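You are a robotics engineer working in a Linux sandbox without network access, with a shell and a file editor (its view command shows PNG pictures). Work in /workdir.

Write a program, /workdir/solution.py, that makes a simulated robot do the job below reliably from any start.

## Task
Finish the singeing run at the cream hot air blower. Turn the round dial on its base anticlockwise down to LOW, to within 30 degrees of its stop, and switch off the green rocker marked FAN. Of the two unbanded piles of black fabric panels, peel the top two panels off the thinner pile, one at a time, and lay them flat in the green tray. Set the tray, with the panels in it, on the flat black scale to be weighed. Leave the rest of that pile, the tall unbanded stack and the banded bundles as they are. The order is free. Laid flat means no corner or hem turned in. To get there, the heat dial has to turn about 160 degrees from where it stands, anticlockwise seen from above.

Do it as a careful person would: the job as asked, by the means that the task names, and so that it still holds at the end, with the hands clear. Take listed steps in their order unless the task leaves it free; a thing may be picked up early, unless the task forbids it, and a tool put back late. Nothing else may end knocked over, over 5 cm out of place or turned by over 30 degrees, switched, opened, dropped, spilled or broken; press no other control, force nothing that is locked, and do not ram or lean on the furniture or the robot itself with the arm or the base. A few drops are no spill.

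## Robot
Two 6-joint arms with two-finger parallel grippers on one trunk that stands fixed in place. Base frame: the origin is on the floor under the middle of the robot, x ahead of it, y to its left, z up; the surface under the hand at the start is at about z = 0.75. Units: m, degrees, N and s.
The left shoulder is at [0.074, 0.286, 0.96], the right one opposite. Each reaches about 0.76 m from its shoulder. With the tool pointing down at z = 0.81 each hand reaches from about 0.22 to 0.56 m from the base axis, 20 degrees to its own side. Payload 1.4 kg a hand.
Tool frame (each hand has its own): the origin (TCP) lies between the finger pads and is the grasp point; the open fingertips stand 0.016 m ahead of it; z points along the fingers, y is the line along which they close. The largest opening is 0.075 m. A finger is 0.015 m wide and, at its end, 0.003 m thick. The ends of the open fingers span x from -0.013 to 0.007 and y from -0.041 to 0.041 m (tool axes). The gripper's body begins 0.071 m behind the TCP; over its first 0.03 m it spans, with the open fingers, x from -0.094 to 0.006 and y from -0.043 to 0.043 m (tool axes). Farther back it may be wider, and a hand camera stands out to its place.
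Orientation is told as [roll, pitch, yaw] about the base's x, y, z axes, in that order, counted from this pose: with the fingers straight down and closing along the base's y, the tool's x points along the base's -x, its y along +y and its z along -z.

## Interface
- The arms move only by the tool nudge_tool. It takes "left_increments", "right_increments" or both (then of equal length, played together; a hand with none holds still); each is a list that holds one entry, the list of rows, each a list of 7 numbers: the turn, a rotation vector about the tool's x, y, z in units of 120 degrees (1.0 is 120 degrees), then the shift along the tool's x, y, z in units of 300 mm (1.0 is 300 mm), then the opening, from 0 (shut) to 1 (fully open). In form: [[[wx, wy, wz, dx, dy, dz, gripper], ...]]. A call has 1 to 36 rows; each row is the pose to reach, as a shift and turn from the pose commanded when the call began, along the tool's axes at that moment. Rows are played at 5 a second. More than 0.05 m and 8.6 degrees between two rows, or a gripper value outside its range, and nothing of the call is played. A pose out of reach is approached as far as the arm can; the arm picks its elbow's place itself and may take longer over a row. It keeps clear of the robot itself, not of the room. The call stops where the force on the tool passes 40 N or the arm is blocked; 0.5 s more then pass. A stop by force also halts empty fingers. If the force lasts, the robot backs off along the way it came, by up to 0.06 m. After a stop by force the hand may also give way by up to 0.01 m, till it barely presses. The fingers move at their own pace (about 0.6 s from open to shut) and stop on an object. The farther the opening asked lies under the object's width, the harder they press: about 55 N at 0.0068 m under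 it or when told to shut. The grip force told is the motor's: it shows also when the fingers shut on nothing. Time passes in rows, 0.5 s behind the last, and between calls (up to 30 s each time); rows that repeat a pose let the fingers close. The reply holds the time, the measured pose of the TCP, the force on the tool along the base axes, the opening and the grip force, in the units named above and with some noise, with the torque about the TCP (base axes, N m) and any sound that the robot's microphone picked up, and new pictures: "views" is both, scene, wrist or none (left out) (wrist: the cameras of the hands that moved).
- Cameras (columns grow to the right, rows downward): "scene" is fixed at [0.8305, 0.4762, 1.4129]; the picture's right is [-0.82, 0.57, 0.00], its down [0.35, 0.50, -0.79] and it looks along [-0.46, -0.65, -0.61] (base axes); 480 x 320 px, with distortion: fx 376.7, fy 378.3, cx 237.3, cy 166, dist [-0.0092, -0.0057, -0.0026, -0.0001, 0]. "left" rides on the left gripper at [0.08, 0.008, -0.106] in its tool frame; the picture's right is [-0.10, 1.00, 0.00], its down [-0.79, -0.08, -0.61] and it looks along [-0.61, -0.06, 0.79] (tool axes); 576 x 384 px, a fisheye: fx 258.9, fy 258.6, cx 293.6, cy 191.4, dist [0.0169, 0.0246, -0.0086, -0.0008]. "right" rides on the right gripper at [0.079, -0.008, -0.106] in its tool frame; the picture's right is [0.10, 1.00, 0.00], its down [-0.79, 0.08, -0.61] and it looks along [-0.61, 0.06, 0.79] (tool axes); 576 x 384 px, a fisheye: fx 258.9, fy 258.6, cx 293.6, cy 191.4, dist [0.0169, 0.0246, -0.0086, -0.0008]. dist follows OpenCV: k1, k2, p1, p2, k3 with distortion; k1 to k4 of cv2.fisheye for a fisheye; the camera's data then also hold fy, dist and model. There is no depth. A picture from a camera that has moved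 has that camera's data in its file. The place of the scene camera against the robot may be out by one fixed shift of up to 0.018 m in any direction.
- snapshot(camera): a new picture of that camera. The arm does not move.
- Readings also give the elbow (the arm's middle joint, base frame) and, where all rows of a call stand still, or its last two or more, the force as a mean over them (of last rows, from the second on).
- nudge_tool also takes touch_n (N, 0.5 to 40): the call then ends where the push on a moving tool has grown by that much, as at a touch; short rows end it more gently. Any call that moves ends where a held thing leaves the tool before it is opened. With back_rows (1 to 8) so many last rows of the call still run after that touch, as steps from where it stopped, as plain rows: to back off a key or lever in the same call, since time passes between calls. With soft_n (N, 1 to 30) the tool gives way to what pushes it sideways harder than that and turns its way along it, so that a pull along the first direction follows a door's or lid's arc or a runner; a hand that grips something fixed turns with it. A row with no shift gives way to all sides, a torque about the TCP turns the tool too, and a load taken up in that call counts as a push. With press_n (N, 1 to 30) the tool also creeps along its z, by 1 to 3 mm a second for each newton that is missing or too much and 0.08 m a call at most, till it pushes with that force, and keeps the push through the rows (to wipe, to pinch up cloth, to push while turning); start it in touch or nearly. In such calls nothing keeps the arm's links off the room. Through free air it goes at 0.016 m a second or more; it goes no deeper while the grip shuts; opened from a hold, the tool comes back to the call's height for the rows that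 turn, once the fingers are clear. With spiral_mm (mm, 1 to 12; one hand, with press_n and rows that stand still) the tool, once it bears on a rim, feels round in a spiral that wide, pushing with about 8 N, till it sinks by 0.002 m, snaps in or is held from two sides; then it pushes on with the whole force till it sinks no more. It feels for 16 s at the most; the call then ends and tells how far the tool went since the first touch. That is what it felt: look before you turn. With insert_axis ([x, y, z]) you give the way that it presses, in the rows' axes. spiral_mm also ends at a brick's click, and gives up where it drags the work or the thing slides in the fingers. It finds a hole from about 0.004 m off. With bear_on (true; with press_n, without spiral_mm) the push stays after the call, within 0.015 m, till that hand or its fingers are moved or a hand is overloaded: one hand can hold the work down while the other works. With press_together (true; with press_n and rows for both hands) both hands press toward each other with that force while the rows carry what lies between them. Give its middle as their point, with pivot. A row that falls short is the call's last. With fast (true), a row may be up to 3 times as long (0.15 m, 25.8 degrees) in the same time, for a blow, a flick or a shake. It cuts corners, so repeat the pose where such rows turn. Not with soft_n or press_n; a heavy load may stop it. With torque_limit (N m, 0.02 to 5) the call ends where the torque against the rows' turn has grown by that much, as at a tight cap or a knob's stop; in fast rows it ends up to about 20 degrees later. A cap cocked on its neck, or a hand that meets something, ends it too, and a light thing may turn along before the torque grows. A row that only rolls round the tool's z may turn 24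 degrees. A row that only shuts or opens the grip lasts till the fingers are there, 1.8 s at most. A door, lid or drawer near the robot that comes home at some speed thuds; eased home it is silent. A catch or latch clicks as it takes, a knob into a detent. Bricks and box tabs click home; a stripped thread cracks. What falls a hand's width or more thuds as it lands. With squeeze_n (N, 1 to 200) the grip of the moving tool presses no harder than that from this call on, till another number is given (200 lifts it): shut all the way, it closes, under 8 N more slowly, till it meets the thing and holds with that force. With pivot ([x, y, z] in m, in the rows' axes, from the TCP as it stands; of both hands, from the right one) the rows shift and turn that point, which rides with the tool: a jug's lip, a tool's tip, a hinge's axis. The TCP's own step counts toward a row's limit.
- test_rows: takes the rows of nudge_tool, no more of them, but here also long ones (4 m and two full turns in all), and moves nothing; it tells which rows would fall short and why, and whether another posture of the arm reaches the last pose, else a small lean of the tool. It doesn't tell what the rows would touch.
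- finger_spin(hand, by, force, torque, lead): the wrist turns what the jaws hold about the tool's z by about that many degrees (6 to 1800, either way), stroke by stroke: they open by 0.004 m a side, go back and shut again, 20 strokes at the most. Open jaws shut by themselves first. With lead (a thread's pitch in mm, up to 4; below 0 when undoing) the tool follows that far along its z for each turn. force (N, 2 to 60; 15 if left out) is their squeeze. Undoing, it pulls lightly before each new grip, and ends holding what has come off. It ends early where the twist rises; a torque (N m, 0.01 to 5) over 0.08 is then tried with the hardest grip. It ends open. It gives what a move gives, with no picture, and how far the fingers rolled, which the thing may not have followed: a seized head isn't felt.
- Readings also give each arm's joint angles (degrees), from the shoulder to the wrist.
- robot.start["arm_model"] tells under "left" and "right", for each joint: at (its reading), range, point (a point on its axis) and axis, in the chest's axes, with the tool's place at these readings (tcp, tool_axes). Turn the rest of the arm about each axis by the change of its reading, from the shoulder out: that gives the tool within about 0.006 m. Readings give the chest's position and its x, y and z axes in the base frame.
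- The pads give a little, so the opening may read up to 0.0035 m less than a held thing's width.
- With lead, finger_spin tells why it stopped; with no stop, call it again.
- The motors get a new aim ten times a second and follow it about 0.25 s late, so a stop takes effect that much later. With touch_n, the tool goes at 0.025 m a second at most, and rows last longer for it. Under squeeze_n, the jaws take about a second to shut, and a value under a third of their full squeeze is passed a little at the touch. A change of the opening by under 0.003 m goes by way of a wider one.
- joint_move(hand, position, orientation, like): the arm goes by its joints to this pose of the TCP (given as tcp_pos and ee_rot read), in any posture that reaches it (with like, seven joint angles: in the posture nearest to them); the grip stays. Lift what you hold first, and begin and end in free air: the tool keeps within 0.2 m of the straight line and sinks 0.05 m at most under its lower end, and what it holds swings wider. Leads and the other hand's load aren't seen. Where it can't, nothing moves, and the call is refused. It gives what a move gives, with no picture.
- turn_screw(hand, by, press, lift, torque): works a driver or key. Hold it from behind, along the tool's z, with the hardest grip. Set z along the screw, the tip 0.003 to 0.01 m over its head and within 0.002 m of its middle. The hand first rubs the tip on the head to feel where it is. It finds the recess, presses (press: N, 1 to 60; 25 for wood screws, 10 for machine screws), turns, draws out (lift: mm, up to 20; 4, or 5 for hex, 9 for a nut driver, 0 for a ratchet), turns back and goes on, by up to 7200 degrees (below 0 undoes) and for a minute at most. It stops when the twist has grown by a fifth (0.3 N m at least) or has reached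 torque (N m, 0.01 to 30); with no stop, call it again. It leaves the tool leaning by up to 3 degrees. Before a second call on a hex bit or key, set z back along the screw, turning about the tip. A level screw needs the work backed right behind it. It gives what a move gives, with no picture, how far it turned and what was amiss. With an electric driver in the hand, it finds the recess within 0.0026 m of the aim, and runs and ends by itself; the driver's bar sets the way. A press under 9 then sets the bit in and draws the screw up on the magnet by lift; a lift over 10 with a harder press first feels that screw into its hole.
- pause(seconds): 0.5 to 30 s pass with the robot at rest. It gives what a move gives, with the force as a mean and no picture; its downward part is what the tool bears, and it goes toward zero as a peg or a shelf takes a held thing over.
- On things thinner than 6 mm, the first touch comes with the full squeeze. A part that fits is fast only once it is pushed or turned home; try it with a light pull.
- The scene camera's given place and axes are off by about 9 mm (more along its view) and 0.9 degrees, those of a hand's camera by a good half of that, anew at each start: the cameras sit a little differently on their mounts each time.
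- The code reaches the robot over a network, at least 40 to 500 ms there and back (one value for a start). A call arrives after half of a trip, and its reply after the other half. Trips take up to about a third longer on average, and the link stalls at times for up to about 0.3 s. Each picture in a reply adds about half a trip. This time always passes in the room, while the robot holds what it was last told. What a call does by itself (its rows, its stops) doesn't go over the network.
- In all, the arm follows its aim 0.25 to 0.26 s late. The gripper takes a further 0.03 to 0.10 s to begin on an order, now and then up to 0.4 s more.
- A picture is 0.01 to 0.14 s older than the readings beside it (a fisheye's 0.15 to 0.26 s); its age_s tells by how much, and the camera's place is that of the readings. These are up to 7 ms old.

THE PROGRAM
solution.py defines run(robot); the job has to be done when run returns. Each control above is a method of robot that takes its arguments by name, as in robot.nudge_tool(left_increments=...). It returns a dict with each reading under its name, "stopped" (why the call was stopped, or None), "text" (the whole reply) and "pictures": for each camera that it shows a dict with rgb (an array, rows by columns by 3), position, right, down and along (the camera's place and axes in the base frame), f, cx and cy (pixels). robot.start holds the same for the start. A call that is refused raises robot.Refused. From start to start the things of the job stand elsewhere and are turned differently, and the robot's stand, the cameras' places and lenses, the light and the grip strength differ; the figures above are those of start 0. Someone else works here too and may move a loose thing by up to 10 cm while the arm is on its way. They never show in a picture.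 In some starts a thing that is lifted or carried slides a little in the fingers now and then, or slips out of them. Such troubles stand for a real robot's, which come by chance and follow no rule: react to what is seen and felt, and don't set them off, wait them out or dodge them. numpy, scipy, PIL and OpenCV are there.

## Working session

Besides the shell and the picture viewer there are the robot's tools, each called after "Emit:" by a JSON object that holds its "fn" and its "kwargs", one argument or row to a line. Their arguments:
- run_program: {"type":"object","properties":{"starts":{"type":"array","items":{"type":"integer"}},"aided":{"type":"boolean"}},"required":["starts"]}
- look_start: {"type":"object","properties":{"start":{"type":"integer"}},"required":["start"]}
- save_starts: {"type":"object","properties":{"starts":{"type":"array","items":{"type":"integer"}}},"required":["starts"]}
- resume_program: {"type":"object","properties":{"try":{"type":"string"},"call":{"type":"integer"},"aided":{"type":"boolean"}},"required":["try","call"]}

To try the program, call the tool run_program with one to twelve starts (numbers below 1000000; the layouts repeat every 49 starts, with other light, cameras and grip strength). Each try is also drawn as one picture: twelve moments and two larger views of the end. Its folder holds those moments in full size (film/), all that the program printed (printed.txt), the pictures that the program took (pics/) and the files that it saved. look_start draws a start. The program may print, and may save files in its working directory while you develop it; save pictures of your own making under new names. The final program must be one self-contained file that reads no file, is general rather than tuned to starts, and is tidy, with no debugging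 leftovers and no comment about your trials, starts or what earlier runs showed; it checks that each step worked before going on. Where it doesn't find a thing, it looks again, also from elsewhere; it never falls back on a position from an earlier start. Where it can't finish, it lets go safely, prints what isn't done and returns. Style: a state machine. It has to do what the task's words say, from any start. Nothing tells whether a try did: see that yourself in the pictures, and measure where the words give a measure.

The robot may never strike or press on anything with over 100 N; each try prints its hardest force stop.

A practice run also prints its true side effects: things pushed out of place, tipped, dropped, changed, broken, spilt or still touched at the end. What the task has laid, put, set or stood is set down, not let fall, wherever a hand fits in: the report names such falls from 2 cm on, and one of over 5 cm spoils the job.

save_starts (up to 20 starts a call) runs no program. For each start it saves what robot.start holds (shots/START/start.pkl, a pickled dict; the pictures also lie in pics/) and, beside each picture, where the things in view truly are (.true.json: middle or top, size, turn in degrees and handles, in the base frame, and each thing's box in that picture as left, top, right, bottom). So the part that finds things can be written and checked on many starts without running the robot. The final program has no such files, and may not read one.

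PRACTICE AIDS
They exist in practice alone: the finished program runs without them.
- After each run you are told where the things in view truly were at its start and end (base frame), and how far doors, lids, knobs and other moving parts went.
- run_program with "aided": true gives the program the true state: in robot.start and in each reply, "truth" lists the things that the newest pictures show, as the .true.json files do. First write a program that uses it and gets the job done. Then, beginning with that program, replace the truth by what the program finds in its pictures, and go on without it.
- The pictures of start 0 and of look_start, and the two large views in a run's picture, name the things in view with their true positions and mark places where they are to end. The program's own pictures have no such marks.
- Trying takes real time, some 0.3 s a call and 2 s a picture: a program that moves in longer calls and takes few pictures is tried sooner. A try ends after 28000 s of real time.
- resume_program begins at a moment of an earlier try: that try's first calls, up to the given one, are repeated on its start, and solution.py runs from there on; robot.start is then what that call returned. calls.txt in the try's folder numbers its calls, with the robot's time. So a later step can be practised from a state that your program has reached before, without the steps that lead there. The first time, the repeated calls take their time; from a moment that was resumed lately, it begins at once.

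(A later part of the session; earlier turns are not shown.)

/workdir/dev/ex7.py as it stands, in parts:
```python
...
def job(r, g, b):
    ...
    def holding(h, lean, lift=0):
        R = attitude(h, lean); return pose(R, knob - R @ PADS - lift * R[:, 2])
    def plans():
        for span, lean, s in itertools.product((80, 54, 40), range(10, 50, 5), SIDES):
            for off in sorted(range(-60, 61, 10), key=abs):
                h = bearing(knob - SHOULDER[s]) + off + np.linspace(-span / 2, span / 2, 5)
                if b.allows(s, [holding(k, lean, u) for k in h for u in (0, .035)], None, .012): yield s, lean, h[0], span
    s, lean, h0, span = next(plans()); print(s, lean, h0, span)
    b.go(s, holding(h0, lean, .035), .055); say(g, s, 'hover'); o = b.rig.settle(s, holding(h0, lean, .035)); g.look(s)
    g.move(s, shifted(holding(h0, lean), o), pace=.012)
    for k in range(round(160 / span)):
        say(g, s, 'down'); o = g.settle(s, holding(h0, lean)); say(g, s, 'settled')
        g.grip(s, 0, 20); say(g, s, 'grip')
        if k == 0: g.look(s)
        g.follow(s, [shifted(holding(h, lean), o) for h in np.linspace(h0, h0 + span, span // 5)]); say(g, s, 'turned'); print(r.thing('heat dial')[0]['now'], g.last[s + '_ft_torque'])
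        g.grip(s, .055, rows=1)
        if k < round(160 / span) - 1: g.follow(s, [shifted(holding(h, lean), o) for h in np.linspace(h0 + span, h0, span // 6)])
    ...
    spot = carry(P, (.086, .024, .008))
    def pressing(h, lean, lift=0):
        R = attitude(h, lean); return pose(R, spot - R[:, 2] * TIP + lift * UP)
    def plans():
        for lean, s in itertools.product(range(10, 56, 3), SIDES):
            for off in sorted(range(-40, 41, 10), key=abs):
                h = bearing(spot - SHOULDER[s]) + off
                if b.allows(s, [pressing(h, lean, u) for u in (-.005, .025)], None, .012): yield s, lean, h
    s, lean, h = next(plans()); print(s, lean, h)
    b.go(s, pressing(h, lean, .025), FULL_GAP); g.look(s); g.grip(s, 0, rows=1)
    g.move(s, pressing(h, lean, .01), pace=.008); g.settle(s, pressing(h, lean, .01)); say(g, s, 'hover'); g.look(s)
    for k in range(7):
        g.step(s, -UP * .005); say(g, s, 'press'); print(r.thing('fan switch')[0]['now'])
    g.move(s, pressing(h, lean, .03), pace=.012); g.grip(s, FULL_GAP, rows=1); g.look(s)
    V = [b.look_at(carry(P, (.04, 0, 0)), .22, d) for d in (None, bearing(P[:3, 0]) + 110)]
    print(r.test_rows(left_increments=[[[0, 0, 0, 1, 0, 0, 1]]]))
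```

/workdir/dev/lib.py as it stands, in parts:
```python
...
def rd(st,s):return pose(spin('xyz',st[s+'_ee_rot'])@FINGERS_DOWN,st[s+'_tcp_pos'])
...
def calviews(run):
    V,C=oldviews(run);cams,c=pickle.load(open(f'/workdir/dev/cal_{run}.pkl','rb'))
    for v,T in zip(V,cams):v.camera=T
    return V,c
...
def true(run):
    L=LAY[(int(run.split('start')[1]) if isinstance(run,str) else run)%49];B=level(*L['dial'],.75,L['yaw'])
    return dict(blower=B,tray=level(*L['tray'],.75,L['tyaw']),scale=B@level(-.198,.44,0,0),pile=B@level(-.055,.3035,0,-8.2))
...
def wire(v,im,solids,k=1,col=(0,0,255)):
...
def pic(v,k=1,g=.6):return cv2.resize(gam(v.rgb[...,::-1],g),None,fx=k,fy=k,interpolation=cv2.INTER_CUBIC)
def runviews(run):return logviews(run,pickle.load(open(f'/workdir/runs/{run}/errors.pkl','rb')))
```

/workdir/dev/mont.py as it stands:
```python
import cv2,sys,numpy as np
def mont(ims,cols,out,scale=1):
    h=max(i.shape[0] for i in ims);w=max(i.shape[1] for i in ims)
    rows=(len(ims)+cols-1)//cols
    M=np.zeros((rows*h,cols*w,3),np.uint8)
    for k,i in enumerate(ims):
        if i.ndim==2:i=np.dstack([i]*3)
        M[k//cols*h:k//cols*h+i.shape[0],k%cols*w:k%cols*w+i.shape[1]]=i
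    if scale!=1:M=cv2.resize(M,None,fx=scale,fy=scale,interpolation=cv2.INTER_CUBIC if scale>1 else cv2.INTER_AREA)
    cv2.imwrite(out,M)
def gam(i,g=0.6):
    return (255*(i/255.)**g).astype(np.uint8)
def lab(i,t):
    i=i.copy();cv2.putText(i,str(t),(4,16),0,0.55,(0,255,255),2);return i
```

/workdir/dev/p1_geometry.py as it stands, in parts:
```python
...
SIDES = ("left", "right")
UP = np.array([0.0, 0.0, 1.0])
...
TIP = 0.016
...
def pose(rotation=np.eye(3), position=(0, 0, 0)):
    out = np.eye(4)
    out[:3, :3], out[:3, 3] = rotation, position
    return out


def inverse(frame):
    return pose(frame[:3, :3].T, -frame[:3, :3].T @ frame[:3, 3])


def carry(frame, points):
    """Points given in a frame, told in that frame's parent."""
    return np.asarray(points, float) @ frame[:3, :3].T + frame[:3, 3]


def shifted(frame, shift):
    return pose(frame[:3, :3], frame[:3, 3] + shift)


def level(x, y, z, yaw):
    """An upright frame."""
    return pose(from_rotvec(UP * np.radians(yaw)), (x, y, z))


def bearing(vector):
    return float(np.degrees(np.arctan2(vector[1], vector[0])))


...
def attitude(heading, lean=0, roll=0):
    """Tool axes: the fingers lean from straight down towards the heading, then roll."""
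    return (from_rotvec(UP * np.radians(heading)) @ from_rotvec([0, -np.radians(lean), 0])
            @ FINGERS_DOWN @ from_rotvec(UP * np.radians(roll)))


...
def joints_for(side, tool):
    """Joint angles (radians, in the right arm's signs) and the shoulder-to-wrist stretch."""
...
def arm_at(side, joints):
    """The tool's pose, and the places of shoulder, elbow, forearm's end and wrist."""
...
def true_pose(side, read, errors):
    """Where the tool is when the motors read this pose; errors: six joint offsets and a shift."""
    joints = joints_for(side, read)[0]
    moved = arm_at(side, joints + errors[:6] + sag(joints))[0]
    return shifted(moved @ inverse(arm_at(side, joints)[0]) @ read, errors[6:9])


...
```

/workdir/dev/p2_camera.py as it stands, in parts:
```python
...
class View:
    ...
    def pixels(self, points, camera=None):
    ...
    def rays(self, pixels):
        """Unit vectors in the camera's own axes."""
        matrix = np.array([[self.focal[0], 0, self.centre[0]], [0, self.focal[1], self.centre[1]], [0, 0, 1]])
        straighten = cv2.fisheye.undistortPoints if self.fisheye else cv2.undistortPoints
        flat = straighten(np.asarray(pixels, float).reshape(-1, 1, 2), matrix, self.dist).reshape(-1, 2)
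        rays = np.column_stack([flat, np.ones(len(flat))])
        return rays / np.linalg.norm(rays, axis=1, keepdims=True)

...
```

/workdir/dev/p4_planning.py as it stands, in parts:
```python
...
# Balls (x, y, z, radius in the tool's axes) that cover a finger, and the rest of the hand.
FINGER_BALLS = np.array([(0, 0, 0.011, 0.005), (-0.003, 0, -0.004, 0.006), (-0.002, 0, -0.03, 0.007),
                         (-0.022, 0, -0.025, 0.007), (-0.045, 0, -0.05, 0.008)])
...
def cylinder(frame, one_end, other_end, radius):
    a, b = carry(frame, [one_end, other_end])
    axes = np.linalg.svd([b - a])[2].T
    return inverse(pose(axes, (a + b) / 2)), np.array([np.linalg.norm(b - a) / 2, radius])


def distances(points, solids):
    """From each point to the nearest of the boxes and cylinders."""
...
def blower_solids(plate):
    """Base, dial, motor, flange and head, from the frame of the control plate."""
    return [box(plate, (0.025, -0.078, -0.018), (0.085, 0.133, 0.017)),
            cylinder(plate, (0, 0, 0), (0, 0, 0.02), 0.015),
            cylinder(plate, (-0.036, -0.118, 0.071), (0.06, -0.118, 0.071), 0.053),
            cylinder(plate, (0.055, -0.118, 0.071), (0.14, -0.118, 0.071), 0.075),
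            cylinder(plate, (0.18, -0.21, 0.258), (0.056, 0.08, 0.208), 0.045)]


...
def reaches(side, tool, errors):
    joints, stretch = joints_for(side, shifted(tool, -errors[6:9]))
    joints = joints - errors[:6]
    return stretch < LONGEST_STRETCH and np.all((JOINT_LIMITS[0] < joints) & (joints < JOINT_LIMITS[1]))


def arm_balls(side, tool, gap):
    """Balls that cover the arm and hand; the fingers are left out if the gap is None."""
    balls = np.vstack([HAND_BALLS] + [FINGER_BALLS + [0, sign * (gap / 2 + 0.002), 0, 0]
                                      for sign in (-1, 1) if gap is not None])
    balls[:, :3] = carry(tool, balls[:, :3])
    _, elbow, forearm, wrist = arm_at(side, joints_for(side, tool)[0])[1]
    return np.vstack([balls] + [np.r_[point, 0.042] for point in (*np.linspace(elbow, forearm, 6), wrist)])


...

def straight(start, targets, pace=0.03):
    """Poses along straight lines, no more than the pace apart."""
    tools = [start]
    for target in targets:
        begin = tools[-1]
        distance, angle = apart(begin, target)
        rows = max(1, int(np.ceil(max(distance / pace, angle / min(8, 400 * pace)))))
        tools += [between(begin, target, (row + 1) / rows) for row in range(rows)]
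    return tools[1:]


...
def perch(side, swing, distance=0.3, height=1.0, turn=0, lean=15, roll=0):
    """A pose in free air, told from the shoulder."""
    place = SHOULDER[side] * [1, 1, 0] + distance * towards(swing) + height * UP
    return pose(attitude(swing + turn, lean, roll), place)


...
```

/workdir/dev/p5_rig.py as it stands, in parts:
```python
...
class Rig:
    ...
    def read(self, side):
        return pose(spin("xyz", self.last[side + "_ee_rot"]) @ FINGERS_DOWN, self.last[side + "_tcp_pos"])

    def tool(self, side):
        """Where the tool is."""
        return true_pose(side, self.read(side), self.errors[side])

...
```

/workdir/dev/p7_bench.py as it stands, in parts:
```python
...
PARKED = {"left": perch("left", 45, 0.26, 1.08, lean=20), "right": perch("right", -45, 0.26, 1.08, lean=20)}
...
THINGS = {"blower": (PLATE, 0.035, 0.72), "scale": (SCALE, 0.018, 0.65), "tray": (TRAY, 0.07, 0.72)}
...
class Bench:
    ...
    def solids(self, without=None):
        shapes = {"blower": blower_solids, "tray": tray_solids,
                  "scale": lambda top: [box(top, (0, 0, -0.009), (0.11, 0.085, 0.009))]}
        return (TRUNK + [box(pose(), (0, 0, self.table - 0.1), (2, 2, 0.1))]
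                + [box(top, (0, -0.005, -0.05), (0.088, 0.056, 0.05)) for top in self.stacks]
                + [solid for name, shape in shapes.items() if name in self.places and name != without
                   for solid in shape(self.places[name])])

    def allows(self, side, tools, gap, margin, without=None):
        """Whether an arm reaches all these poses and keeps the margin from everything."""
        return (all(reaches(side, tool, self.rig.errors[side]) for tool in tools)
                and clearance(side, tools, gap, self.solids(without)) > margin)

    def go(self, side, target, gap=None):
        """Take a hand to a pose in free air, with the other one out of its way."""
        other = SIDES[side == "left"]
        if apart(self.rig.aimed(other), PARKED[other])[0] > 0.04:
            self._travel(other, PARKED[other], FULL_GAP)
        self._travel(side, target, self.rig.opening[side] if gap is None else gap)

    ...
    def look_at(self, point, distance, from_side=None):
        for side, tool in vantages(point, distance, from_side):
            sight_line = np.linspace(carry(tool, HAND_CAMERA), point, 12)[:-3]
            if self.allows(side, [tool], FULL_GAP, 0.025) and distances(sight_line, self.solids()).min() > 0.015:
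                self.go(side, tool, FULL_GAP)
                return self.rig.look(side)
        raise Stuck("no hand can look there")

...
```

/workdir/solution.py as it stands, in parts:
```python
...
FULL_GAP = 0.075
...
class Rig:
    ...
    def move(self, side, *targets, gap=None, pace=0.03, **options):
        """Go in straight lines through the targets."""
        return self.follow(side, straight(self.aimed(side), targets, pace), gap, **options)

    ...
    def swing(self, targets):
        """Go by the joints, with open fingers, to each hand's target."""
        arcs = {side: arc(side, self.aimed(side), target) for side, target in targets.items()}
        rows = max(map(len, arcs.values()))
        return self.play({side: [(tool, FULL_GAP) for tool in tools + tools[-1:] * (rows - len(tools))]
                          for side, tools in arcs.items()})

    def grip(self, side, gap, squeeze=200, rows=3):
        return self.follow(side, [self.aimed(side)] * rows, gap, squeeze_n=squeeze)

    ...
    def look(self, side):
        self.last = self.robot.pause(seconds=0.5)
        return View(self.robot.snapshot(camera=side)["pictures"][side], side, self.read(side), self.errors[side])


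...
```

View /workdir/view/a.png

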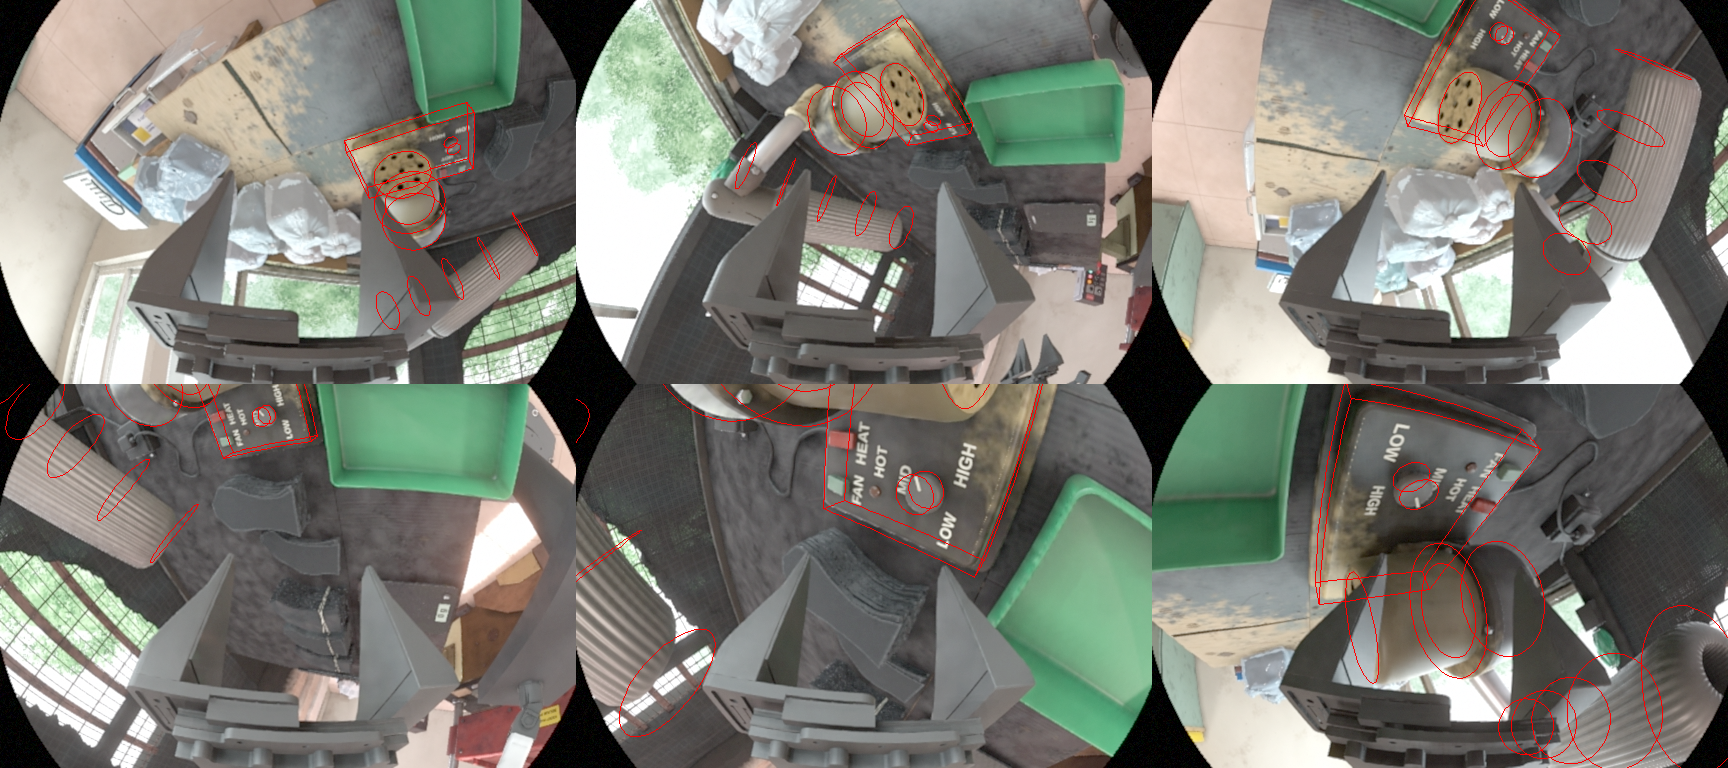

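Emit:
{"fn": "resume_program", "kwargs": {
  "try": "012_start0",
  "call": 45
}}

```text
start 0: the program ran to its end; ended at 89 s after 11 calls; force stops 0; side effects: none; picture: runs/013_start0/film.png
truly, at the start (base frame, m): heat dial middle [0.618, -0.29, 0.797], turned to 60.0 degrees (shut -110.0, open 110.0); black quarter panel middle [0.649, 0.002, 0.767], its own corners [[0.569, 0.055, 0.767], [0.557, -0.028, 0.767], [0.728, -0.049, 0.767], [0.709, 0.016, 0.767]], 100% lying open; done tray top [0.4, -0.248, 0.754], turned -4.0 degrees; black quarter panel middle [0.652, 0.001, 0.765], its own corners [[0.568, 0.046, 0.765], [0.564, -0.038, 0.765], [0.737, -0.042, 0.765], [0.711, 0.021, 0.765]], 100% lying open; green tray middle [0.4, -0.248, 0.785], turned -4.0 degrees; kitchen scale pan top [0.438, 0.15, 0.768], turned -90.0 degrees; fan switch middle [0.712, -0.266, 0.788], turned to 12.0 degrees (shut -12.0, open 12.0); kitchen scale tare button middle [0.334, 0.095, 0.769], slid to -0.0 (shut 0.0, open 0.002); kitchen scale middle [0.42, 0.15, 0.759], turned -90.0 degrees; banded black bundle middle [0.65, 0.147, 0.788], turned -90.0 degrees
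truly, at the end (base frame, m): heat dial middle [0.618, -0.29, 0.797], turned to 60.0 degrees (shut -110.0, open 110.0); black quarter panel middle [0.649, 0.002, 0.767], its own corners [[0.569, 0.055, 0.767], [0.557, -0.028, 0.767], [0.728, -0.049, 0.767], [0.709, 0.016, 0.767]], 100% lying open; done tray top [0.4, -0.248, 0.754], turned -4.0 degrees; black quarter panel middle [0.652, 0.001, 0.765], its own corners [[0.568, 0.046, 0.765], [0.564, -0.038, 0.765], [0.737, -0.042, 0.765], [0.711, 0.021, 0.765]], 100% lying open; green tray middle [0.4, -0.248, 0.785], turned -4.0 degrees; kitchen scale pan top [0.438, 0.15, 0.768], turned -90.0 degrees; fan switch middle [0.712, -0.266, 0.788], turned to 12.0 degrees (shut -12.0, open 12.0); kitchen scale tare button middle [0.334, 0.095, 0.769], slid to -0.0 (shut 0.0, open 0.002); kitchen scale middle [0.42, 0.15, 0.759], turned -90.0 degrees; black collar panel middle [0.695, -0.133, 0.814], its own corners [[0.612, -0.076, 0.813], [0.601, -0.17, 0.813], [0.748, -0.19, 0.814], [0.759, -0.095, 0.814]], 100% lying open; black collar panel middle [0.695, -0.132, 0.81], its own corners [[0.609, -0.082, 0.81], [0.604, -0.175, 0.81], [0.752, -0.186, 0.81], [0.757, -0.091, 0.81]], 100% lying open; black collar panel middle [0.697, -0.132, 0.812], its own corners [[0.61, -0.082, 0.812], [0.606, -0.176, 0.812], [0.754, -0.185, 0.812], [0.758, -0.09, 0.812]], 100% lying open; black collar panel middle [0.696, -0.132, 0.808], its own corners [[0.613, -0.076, 0.808], [0.603, -0.169, 0.808], [0.75, -0.189, 0.808], [0.76, -0.094, 0.808]], 100% lying open; black collar panel middle [0.694, -0.132, 0.799], its own corners [[0.611, -0.077, 0.799], [0.601, -0.17, 0.799], [0.748, -0.189, 0.799], [0.758, -0.094, 0.799]], 100% lying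 open; black collar panel middle [0.697, -0.133, 0.805], its own corners [[0.611, -0.08, 0.804], [0.604, -0.174, 0.804], [0.752, -0.188, 0.805], [0.759, -0.093, 0.805]], 100% lying open; black collar panel middle [0.698, -0.132, 0.806], its own corners [[0.616, -0.074, 0.806], [0.603, -0.167, 0.806], [0.75, -0.19, 0.806], [0.762, -0.096, 0.806]], 100% lying open
truly, parts that move: heat dial turns from -110 (shut) to 110 (open) degrees: 60 at the start, 60 to 60 on the way, 60 at the end; fan switch turns from -12 (shut) to 12 (open) degrees: 12 at the start, 12 to 12 on the way, 12 at the end; kitchen scale tare button slides from 0 (shut) to 2 (open) mm: -0 at the start, -0 to -0 on the way, -0 at the end; blower head turns from -12 (shut) to 20 (open) degrees: 0.1 at the start, 0.1 to 0.1 on the way, 0.1 at the end
```

```bash
cd /workdir/dev; cat > t8.py <<'E'
from lib import *
V=runviews('013_start0');E=pickle.load(open('/workdir/runs/013_start0/errors.pkl','rb'));ims=[]
for v,ax,off in zip(V[:2],(0,1),(0,-.044)):
    T=true_pose('right',rd(v.state,'right'),E['right'])
    res=.0004;a=np.arange(-.14,.14,res);z=np.arange(-.26,.03,res);A,Z=np.meshgrid(a,z)
    G=np.dstack([A,0*A+off,Z] if ax==0 else [0*A+off,A,Z])
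    im=gam(cv2.remap(v.rgb[...,::-1].copy(),v.pixels(carry(T,G)).astype(np.float32),None,cv2.INTER_CUBIC),.55)
    print(carry(inverse(T),v.camera[:3,3]))
    for x in range(-120,140,20):
        cv2.putText(im,str(x),(int((x/1000+.14)/res)-12,12),0,.4,(0,255,255))
        for y in range(-240,40,20):cv2.circle(im,(int((x/1000+.14)/res),int((y/1000+.26)/res)),1,(0,255,255),-1);cv2.putText(im,str(y),(0,int((y/1000+.26)/res)+4),0,.4,(0,255,255))
    for b in arm_balls('right',T,.075):
        p=carry(inverse(T),b[:3]);c=carry(inverse(T),v.camera[:3,3]);k=(off-c[1-ax])/(p[1-ax]-c[1-ax]);p=c+k*(p-c)
        cv2.circle(im,(int((p[ax]+.14)/res),int((p[2]+.26)/res)),int(abs(k)*b[3]/res),(0,0,255))
    ims.append(im)
mont(ims+[pic(V[2])],3,'/workdir/view/a.png',.9)
E
python3 t8.py
```

```text
[-0.021  0.301 -0.114]
[ 0.301  0.022 -0.122]
```

View /workdir/view/a.png

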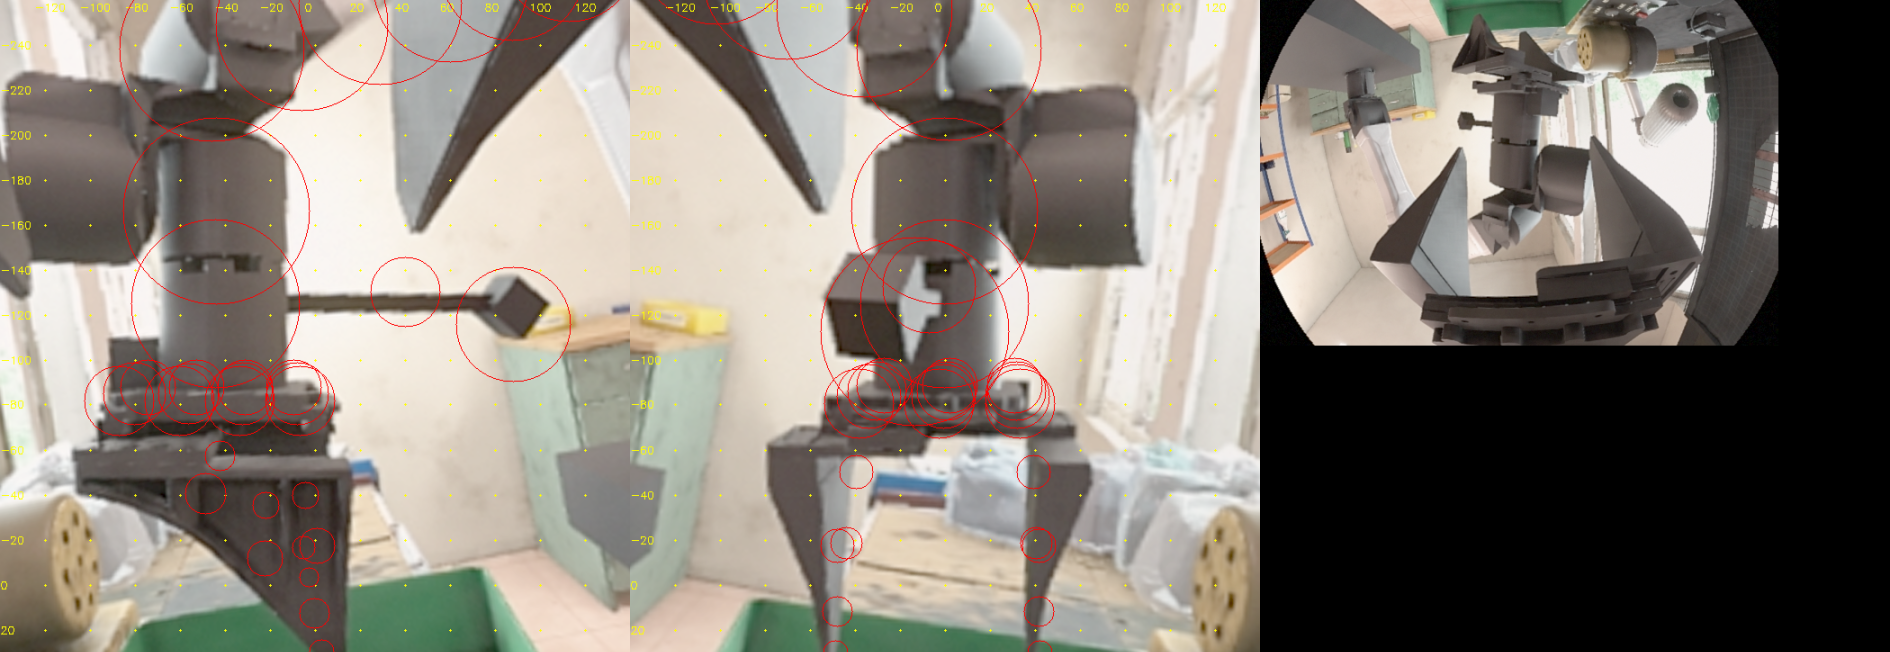

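```bash
cd /workdir/dev; cat > t8.py <<'E'
from lib import *
V=runviews('012_start0');P=true(0)['blower']@level(0,0,.035,0)
pts={1:[(450,283),(505,228),(447,335),(530,265)],3:[(236,181),(319,197),(239,232),(309,247)],7:[(480,70),(445,235),(548,100),(498,255)],11:[(50,18),(170,124),(5,108),(125,183)]}
def ends(p):return carry(P,[(p[0],-.12,p[1]),(p[2],.07,p[3])])
def res(p):
    a,b=ends(p);o=[]
    for k,q in pts.items():
        v=V[k];n=np.cross(v.rays(q)@v.camera[:3,:3].T,b-a);o+=list(np.abs(n@(v.camera[:3,3]-a))/np.linalg.norm(n,axis=1)-p[4])
    return o
f=least_squares(res,[.15,.25,.06,.21,.045]);p=f.x;print(p,f.fun)
S=[cylinder(P,(p[0],-.12,p[1]),(p[2],.07,p[3]),p[4])]+blower_solids(P)[2:4]
W,_=calviews('005_start0');W=sorted([v for v in W if (lambda p:30<p[0]<546 and 30<p[1]<354 and v.clear[int(p[1]),int(p[0])])(v.pixels(ends(p)[1]))],key=lambda v:np.linalg.norm(v.camera[:3,3]-ends(p)[1]))
mont([wire(v,pic(v),S) for v in [V[k] for k in (3,7,11)]+[W[0],W[3],W[8]]],3,'/workdir/view/a.png')
E
python3 t8.py
```

```text
[0.068 0.299 0.099 0.214 0.043] [-0.017  0.001  0.004  0.     0.011  0.023 -0.019  0.001 -0.    -0.041  0.006  0.024 -0.015 -0.001  0.014  0.01 ]
```

View /workdir/view/a.png

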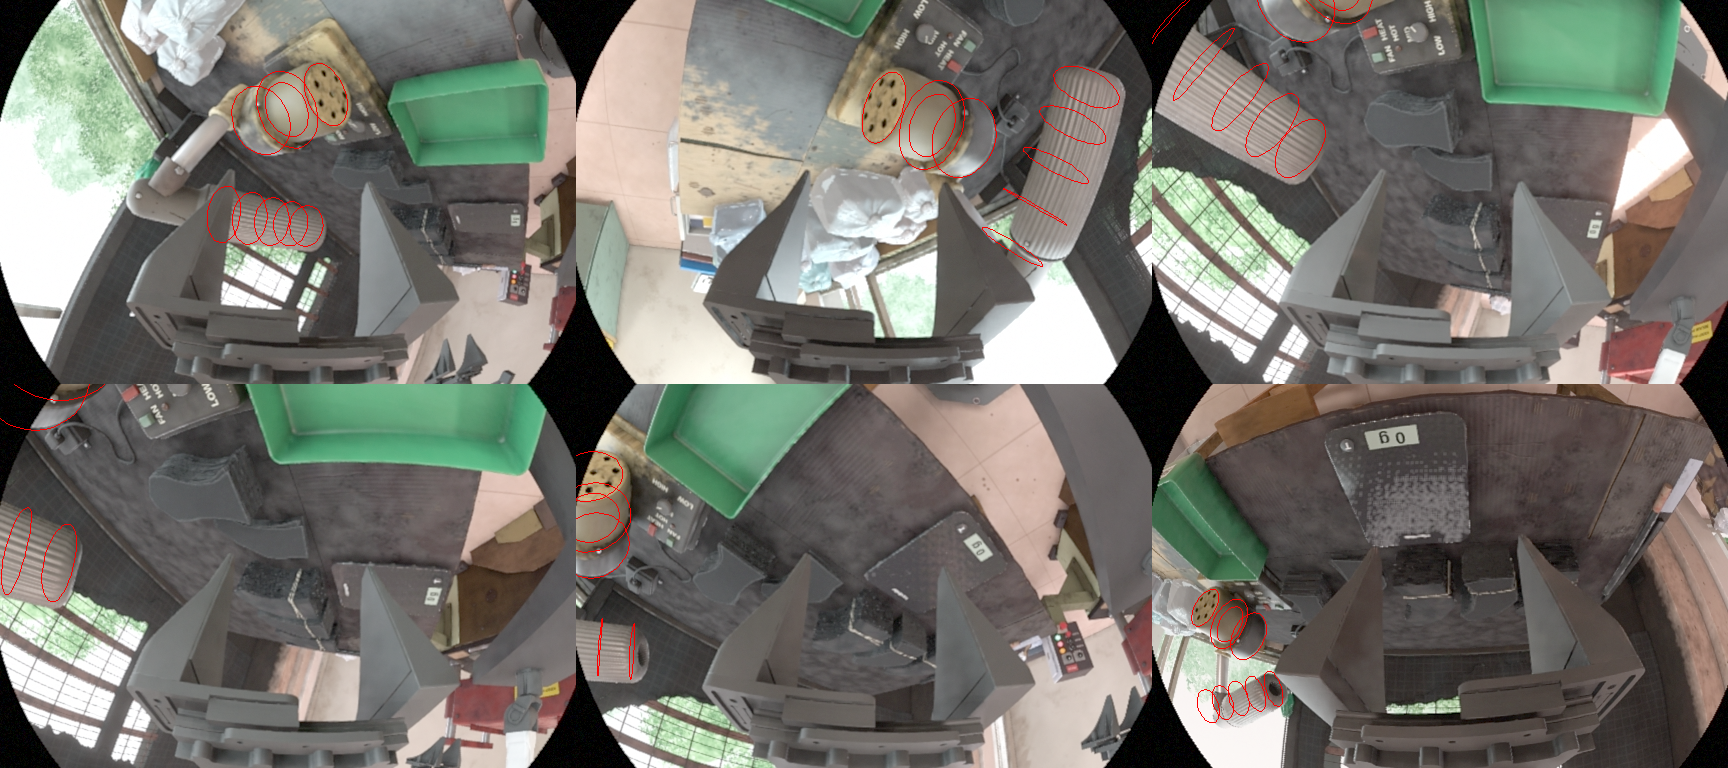

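```bash
cd /workdir/dev; python3 - <<'E'
s=open('t8.py').read()
s=s.replace("f=least_squares(res,[.15,.25,.06,.21,.045])","rng=np.random.default_rng(0);f=min((least_squares(res,np.r_[rng.normal([.15,.28,.08,.21],.03),.045]) for _ in range(100)),key=lambda f:f.cost)")
open('t8.py','w').write(s)
E
python3 t8.py
```

```text
[0.18  0.29  0.136 0.204 0.05 ] [-0.016 -0.008  0.001 -0.     0.012  0.012 -0.014  0.005 -0.001 -0.019 -0.     0.007  0.021 -0.001 -0.004  0.005]
```

View /workdir/view/a.png

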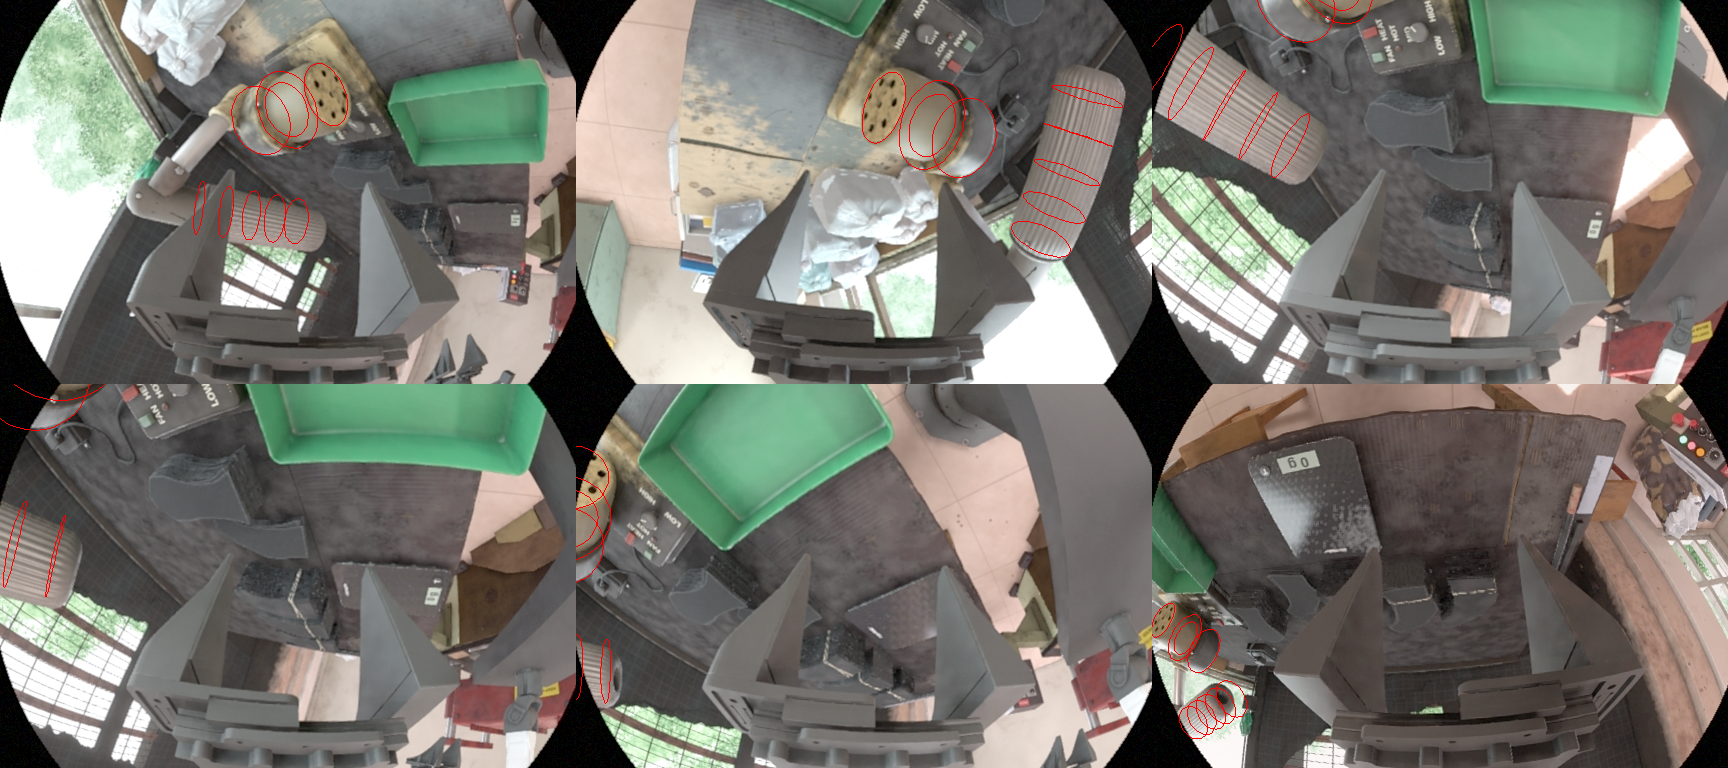

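```bash
cd /workdir/dev; cat > t8.py <<'E'
from lib import *
from scipy.optimize import differential_evolution as de
V=runviews('012_start0');P=true(0)['blower']@level(0,0,.035,0);W,_=calviews('005_start0')
t=[t for v in W for t in v.truth if t['name']=='blower head'][0];print({k:(np.array(x)-P[:3,3] if k in('centre','pivot','handles') else x) for k,x in t.items()})
def ends(p):return carry(P,[(p[0],-.07,p[1]),(p[2],.05,p[3])])
c=carry(P,(.11,0,.25))
U=[v for v in V+W if (lambda p:0<p[0]<576 and 0<p[1]<384 and v.clear[int(p[1]),int(p[0])])(v.pixels(c)) and np.linalg.norm(v.camera[:3,3]-c)<.6];print(len(U))
I=[cv2.GaussianBlur(v.rgb.astype(np.float32),(0,0),1.5) for v in U]
I=[np.exp(-((np.log((i[...,0]+5)/(i[...,1]+5))-.1)/.12)**2)*np.clip((i.mean(2)-45)/25,0,1) for i in I]
def cost(p):
    a,b=ends(p);o=0;L=np.linspace(a,b,12)
    for v,i in zip(U,I):
        d=v.camera[:3,3]-a;u=(b-a)/np.linalg.norm(b-a);d-=u*(d@u);D=np.linalg.norm(d);n=np.cross(d/D,u)*p[4]/np.sqrt(1-min(.8,p[4]/D)**2)
        uv=v.pixels(L+np.array([-1.12,-.88,.88,1.12])[:,None,None]*n).astype(np.float32)
        s=cv2.remap(i,uv,None,1);m=cv2.remap(v.clear,uv,None,0)
        o+=((s[1]-s[0])*m[0]*m[1]+(s[2]-s[3])*m[2]*m[3]).mean()
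    return -o/len(U)
f=de(cost,[(.05,.2),(.22,.33),(.03,.15),(.17,.27),(.03,.055)],popsize=8,maxiter=60,seed=0,polish=False);p=f.x;print(p,f.fun)
S=[cylinder(P,(p[0],-.07,p[1]),(p[2],.05,p[3]),p[4])]
mont([wire(v,pic(v),S) for v in [V[k] for k in (3,7,11)]],3,'/workdir/view/a.png')
E
python3 t8.py
```

```text
{'name': 'blower head', 'centre': array([ 0.151, -0.084,  0.278]), 'handles': array([[ 0.192, -0.178,  0.317]]), 'moves': 'turns', 'axis': [-0.92, -0.38, 0.0], 'pivot': array([ 0.175, -0.204,  0.289]), 'now': 0.1, 'shut_open': [-12.0, 20.0]}
17
[0.134 0.277 0.101 0.229 0.044] -1.0012946128845215
```

View /workdir/view/a.png

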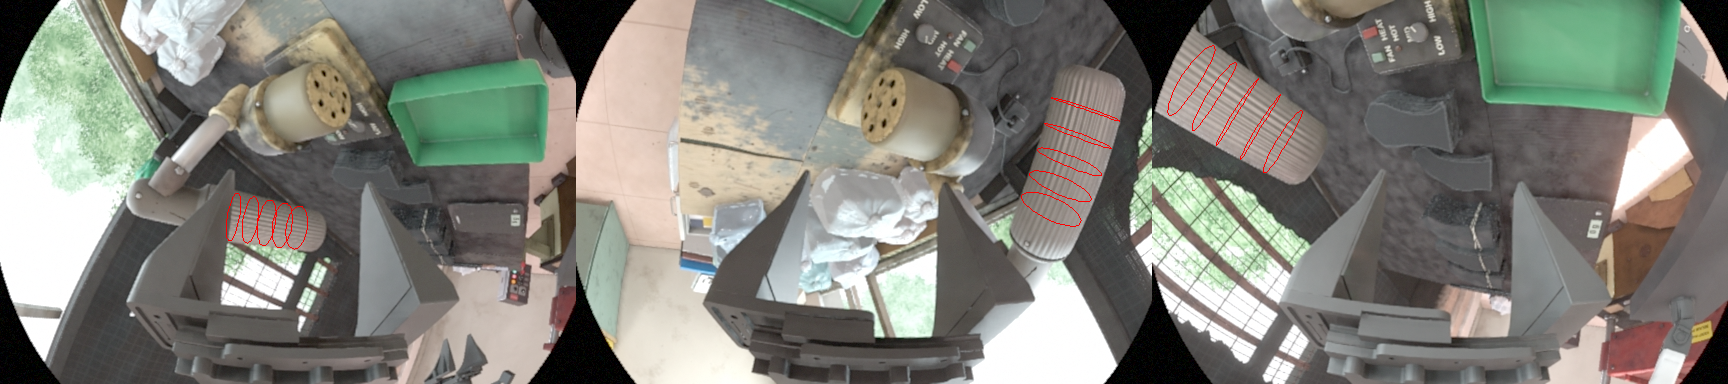

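```bash
cd /workdir/dev; python3 - <<'E'
s=open('p4_planning.py').read()
a=s.index("FINGER_BALLS =");b=s.index("\n\ndef box")
s=s[:a]+'''FINGER_BALLS = np.array([(0, 0.002, 0.011, 0.005), (-0.003, 0.004, -0.004, 0.008), (0, 0.007, -0.028, 0.009),
                         (-0.024, 0.006, -0.024, 0.009), (-0.046, 0.009, -0.046, 0.01)]
                        + [(x, 0.012, -0.061, 0.013) for x in (-0.082, -0.056, -0.03, -0.003)])
HAND_BALLS = np.array([(x, y, -0.085, 0.014) for x in (-0.08, -0.056, -0.032, -0.008) for y in (-0.034, 0, 0.034)]
                      + [(-0.044, 0, -0.125, 0.034), (0.089, 0, -0.122, 0.023), (0.04, 0, -0.126, 0.012)])
'''+s[b:]
s=s.replace("(0.18, -0.21, 0.258), (0.056, 0.08, 0.208), 0.045","(0.17, -0.2, 0.329), (0.091, 0.085, 0.215), 0.044")
a=s.index("def arm_balls");b=s.index("def straight")
s=s[:a]+'''def arm_balls(side, tool, gap, tips=True):
    """Balls that cover the forearm, the wrist with its jutting motor, and the hand."""
    finger = FINGER_BALLS[0 if tips else 2:] + [0, gap / 2, 0, 0]
    balls = np.vstack([HAND_BALLS, finger, finger * [1, -1, 1, 1]])
    balls[:, :3] = carry(tool, balls[:, :3])
    joints = joints_for(side, tool)[0]
    _, elbow, forearm, wrist = arm_at(side, joints)[1]
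    motor = wrist + 0.12 * (forearm - wrist) + tool[:3, :3] @ [-np.cos(joints[5]), np.sin(joints[5]), 0] * 0.062
    links = np.vstack([np.linspace(elbow, forearm, 6), wrist, motor])
    return np.vstack([balls, np.column_stack([links, np.full(len(links), 0.041)])])


def clearance(side, tools, gap, solids, tips=True):
    balls = np.vstack([arm_balls(side, tool, gap, tips) for tool in tools])
    return np.min(distances(balls[:, :3], solids) - balls[:, 3])


'''+s[b:]
open('p4_planning.py','w').write(s)
E
cat >> lib.py <<'E'
class FakeRig:
    errors={s:np.zeros(15) for s in SIDES}
def bench(k):
    T=true(k);b=Bench(FakeRig());B=T['blower']
    b.places={n:T[n]@level(0,0,THINGS[n][1],0) for n in THINGS}
    b.stacks=[B@level(.07,.158,.064,0)]+[B@level(.03,y,.077,0) for y in (.437,.557,.68)];b.pile=B@level(.027,.303,.017,-3.5)
    return b
E
cat > t8.py <<'E'
from lib import *
for run,calls in (('012_start0',(53,60,62,63,66,68)),('012_start15',(57,64))):
    L=pickle.load(open(f'/workdir/runs/{run}/log.pkl','rb'));E=pickle.load(open(f'/workdir/runs/{run}/errors.pkl','rb'));P=true(run)['blower']@level(0,0,.035,0)
    for c in calls:
        T=true_pose('right',rd(L[c][2],'right'),E['right'])
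        print(run,c,np.array([clearance('right',[T],L[c][2]['right_finger_gap'],[s]) for s in blower_solids(P)]))
for k in (0,22,2,6,15,30):
    b=bench(k);P=b.places['blower'];S=b.solids();S=[s for s in S if not(len(s[1])==2 and s[1][1]==.015)];yaw=bearing(P[:3,0]);print('layout',k)
    knob=carry(P,(0,0,.012));PADS=np.array([-.002,0,.007])
    for s in SIDES:
      for lean in range(15,55,5):
        row=[]
        for h in range(-90,91,10):
            R=attitude(yaw+h,lean);T=pose(R,knob-R@PADS)
            row.append('%3d'%(1000*clearance(s,[T],.046,S,False)) if reaches(s,T,np.zeros(15)) else '  .')
        if k in(0,15,30) and any(r!='  .' and int(r)>7 for r in row):print(s[0],lean,' '.join(row))
    spot=carry(P,(.086,.024,.008));o=[]
    for s,lean,h,roll in itertools.product(SIDES,range(25,75,5),range(-90,61,10),range(-180,180,15)):
        R=attitude(yaw+h,lean,roll);T=pose(R,spot-R[:,2]*TIP)
        if reaches(s,T,np.zeros(15)):o.append((round(1000*clearance(s,[T,shifted(T,UP*.015)],0,b.solids(),False)),s[0],lean,h,roll))
    print(sorted(o)[::-1][:8])
E
python3 t8.py
```

```text
012_start0 53 [0.04  0.023 0.031 0.046 0.007]
012_start0 60 [ 0.011  0.005  0.009  0.036 -0.004]
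012_start0 62 [ 0.012  0.005  0.009  0.028 -0.017]
012_start0 63 [ 0.007 -0.003  0.014  0.011 -0.021]
012_start0 66 [-0.001 -0.003  0.019  0.023 -0.005]
012_start0 68 [ 0.01   0.004  0.013 -0.006 -0.024]
012_start15 57 [0.036 0.02  0.028 0.039 0.008]
012_start15 64 [0.015 0.005 0.01  0.04  0.004]
layout 0
r 25   .   .   .   . -14  -7  -2   3   7   6  10   9   7   7   7   .   .   .   .
r 30   .   .   . -17  -8   1  10  17  15  13  11   7   5   2   2   2   .   .   .
r 35   .   .   . -14  -1  11  19  21  21  17  10   5   0  -2  -4  -4   .   .   .
r 40   .   .   .  -5  -5   2  22  24  22  17   2  -5  -3  -8 -10 -11   .   .   .
r 45   .   .   .  -4 -19  -5  17  26  22  17  -4 -16  -7 -13 -16 -17 -16   .   .
r 50   .   .  12  -4 -21  -6  16  24  23  17  -5 -17  -8 -17 -21 -23 -22   .   .
[(22, 'r', 50, -30, 75), (17, 'r', 50, -20, 75), (16, 'r', 55, -30, 75), (15, 'r', 55, -20, 75), (15, 'r', 45, -20, 90), (13, 'r', 45, -20, 75), (13, 'r', 40, -20, 90), (12, 'r', 50, -20, 90)]
layout 22
[(20, 'r', 50, -30, 75), (17, 'r', 50, -20, 75), (16, 'r', 55, -30, 75), (15, 'r', 60, -10, 30), (15, 'r', 60, -20, 15), (15, 'r', 55, -10, -45), (15, 'r', 55, -10, -60), (15, 'r', 55, -20, 75)]
layout 2
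[(22, 'r', 50, -30, 75), (17, 'r', 50, -20, 75), (17, 'r', 45, -30, -75), (16, 'r', 55, -30, 75), (15, 'r', 60, -10, 30), (15, 'r', 60, -20, 15), (15, 'r', 55, -10, -45), (15, 'r', 55, -10, -60)]
layout 6
[(18, 'r', 45, -20, -75), (17, 'r', 50, -20, 75), (17, 'r', 50, -20, -60), (15, 'r', 60, -10, 30), (15, 'r', 60, -20, 15), (15, 'r', 55, -10, -45), (15, 'r', 55, -10, -60), (15, 'r', 55, -20, 75)]
layout 15
r 25 -32 -30 -25 -19 -13  -6   0   4   7   6  10   9   7   7   8   0 -12 -35 -48
r 30 -37 -33 -26 -17  -7   2  11  17  15  13  11   7   5   2   2   2 -12 -34 -49
r 35 -32 -31 -25 -13   0  12  19  21  21  17  10   5   0  -2  -4  -4 -10 -33 -44
r 40 -14 -14 -13  -5   7  22  24  24  22  17  10   2  -3  -8 -10 -11  -9 -32 -48
r 45 -13  -9   2   7  15  26  27  26  22  17  10   2  -7 -13 -16 -17 -16 -28   .
r 50 -26 -13   2   5  13  24  24  24  23  17  11   3  -8 -17 -21 -23 -22 -25   .
[(22, 'r', 50, -30, 75), (17, 'r', 50, -20, 75), (17, 'r', 45, -30, -75), (17, 'r', 45, -50, -60), (16, 'r', 55, -30, 75), (16, 'r', 45, -40, -60), (15, 'r', 60, -10, 30), (15, 'r', 60, -20, 15)]
layout 30
l 25  -6   0   5   6   5   6   9  13   7   6  10   .   .   .   .   .   .   .   .
l 30 -11  -3   6  14  13  13  14  17  15  13  11   .   .   .   .   .   .   .   .
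l 35 -16  -4   7  20  17   7  11  21  15   7  10   5   .   .   .   .   .   .   .
l 40 -20  -5  10  25   7  -5   2  18   8  -5   3   2   .   .   .   .   .   .   .
l 45 -24  -9  12  27   1 -19  -2  16   4 -17  -2   2   .   .   .   .   .   .   .
l 50 -26 -13  12  24   0 -24  -1  17   5 -19  -3   3   .   .   .   .   .   .   .
[(26, 'l', 45, -30, 75), (22, 'l', 50, -30, 75), (22, 'l', 45, -40, 75), (22, 'l', 35, -30, 90), (21, 'l', 40, -30, 90), (20, 'l', 40, -40, 90), (19, 'l', 40, -30, 75), (18, 'l', 55, -20, 15)]
```

```bash
cd /workdir/dev; python3 - <<'E'
s=open('p7_bench.py').read()
a=s.index("    def allows");b=s.index("    def go(")
s=s[:a]+'''    def room(self, side, tools, gap, tips=True, without=None):
        """How far an arm keeps from everything in these poses; -1 if it does not reach them all."""
        if not all(reaches(side, tool, self.rig.errors[side]) for tool in tools):
            return -1
        return clearance(side, tools, gap, self.solids(without), tips)

'''+s[b:]
s=s.replace("self.allows(side, [tool], FULL_GAP, 0.025)","self.room(side, [tool], FULL_GAP) > 0.025")
s=s.replace('''{"blower": blower_solids, "tray": tray_solids,''','''{"blower": blower_solids, "tray": tray_solids,
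                  "dial": lambda top: [cylinder(top, -0.02 * UP, 0 * UP, 0.015)],''')
open('p7_bench.py','w').write(s)
s=open('p4_planning.py').read()
s=s.replace("            cylinder(plate, (0, 0, 0), (0, 0, 0.02), 0.015),\n","").replace("Base, dial, motor","Base, motor")
open('p4_planning.py','w').write(s)
s=open('ex7.py').read()
a=s.index("    def plans():");b=s.index("    b.go(s, holding")
s=s[:a]+'''    span = 40; yaw = bearing(P[:3, 0])
    room, s, lean, h0 = max((b.room(s, [holding(yaw + h + k, lean, u) for k in (0, 20, 40) for u in (0, .025)], .05, False), s, lean, yaw + h) for s in SIDES for lean in (30, 35, 40) for h in range(-60, 0, 5))
    print(room, s, lean, h0 - yaw)
'''+s[b:]
s=s.replace('.055','.05')
a=s.index("    def pressing");b=s.index("    b.go(s, pressing")
s=s[:a]+'''    b.places['dial'] = P @ level(0, 0, .02, 0)
    def pressing(h, lean, lift=0):
        R = attitude(h, *lean); return pose(R, spot - R[:, 2] * TIP + lift * UP)
    room, s, lean, h = max((b.room(s, [pressing(yaw + h, (lean, roll), u) for u in (0, .02)], 0, False), s, (lean, roll), yaw + h) for s in SIDES for lean in range(35, 61, 5) for h in range(-50, 1, 10) for roll in range(-90, 91, 15))
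    print(room, s, lean, h - yaw)
'''+s[b:]
s=s.replace("b.go(s, pressing(h, lean, .025), FULL_GAP); g.look(s); g.grip(s, 0, rows=1)","g.grip(s, 0); b.go(s, pressing(h, lean, .025), 0)").replace("g.move(s, pressing(h, lean, .03), pace=.012); g.grip(s, FULL_GAP, rows=1); g.look(s)","g.move(s, pressing(h, lean, .025), pace=.012); g.look(s); b.go(s, PARKED[s])")
s=s.replace("print(r.test_rows(left_increments=[[[0, 0, 0, 1, 0, 0, 1]]]))","print(r.test_rows(left_increments=[[[0, 0, 0, 1, 0, 0, 1]]])['text']); hide(b)")
open('ex7.py','w').write(s)
E
cat >> devtail.py <<'E'


def hide(b):
    """end with pictures of nothing, so that the report is short"""
    b.go('left', PARKED['left'])
    b.rig.swing({'left': perch('left', 100, .25, 1.3, 0, 90), 'right': perch('right', -115, .25, 1.3, 0, 90)})
    b.rig.look('left'); b.rig.look('right')
E
cat p[1-9]_*.py devtail.py ex7.py > ../solution.py
```

```text
(no output)
```

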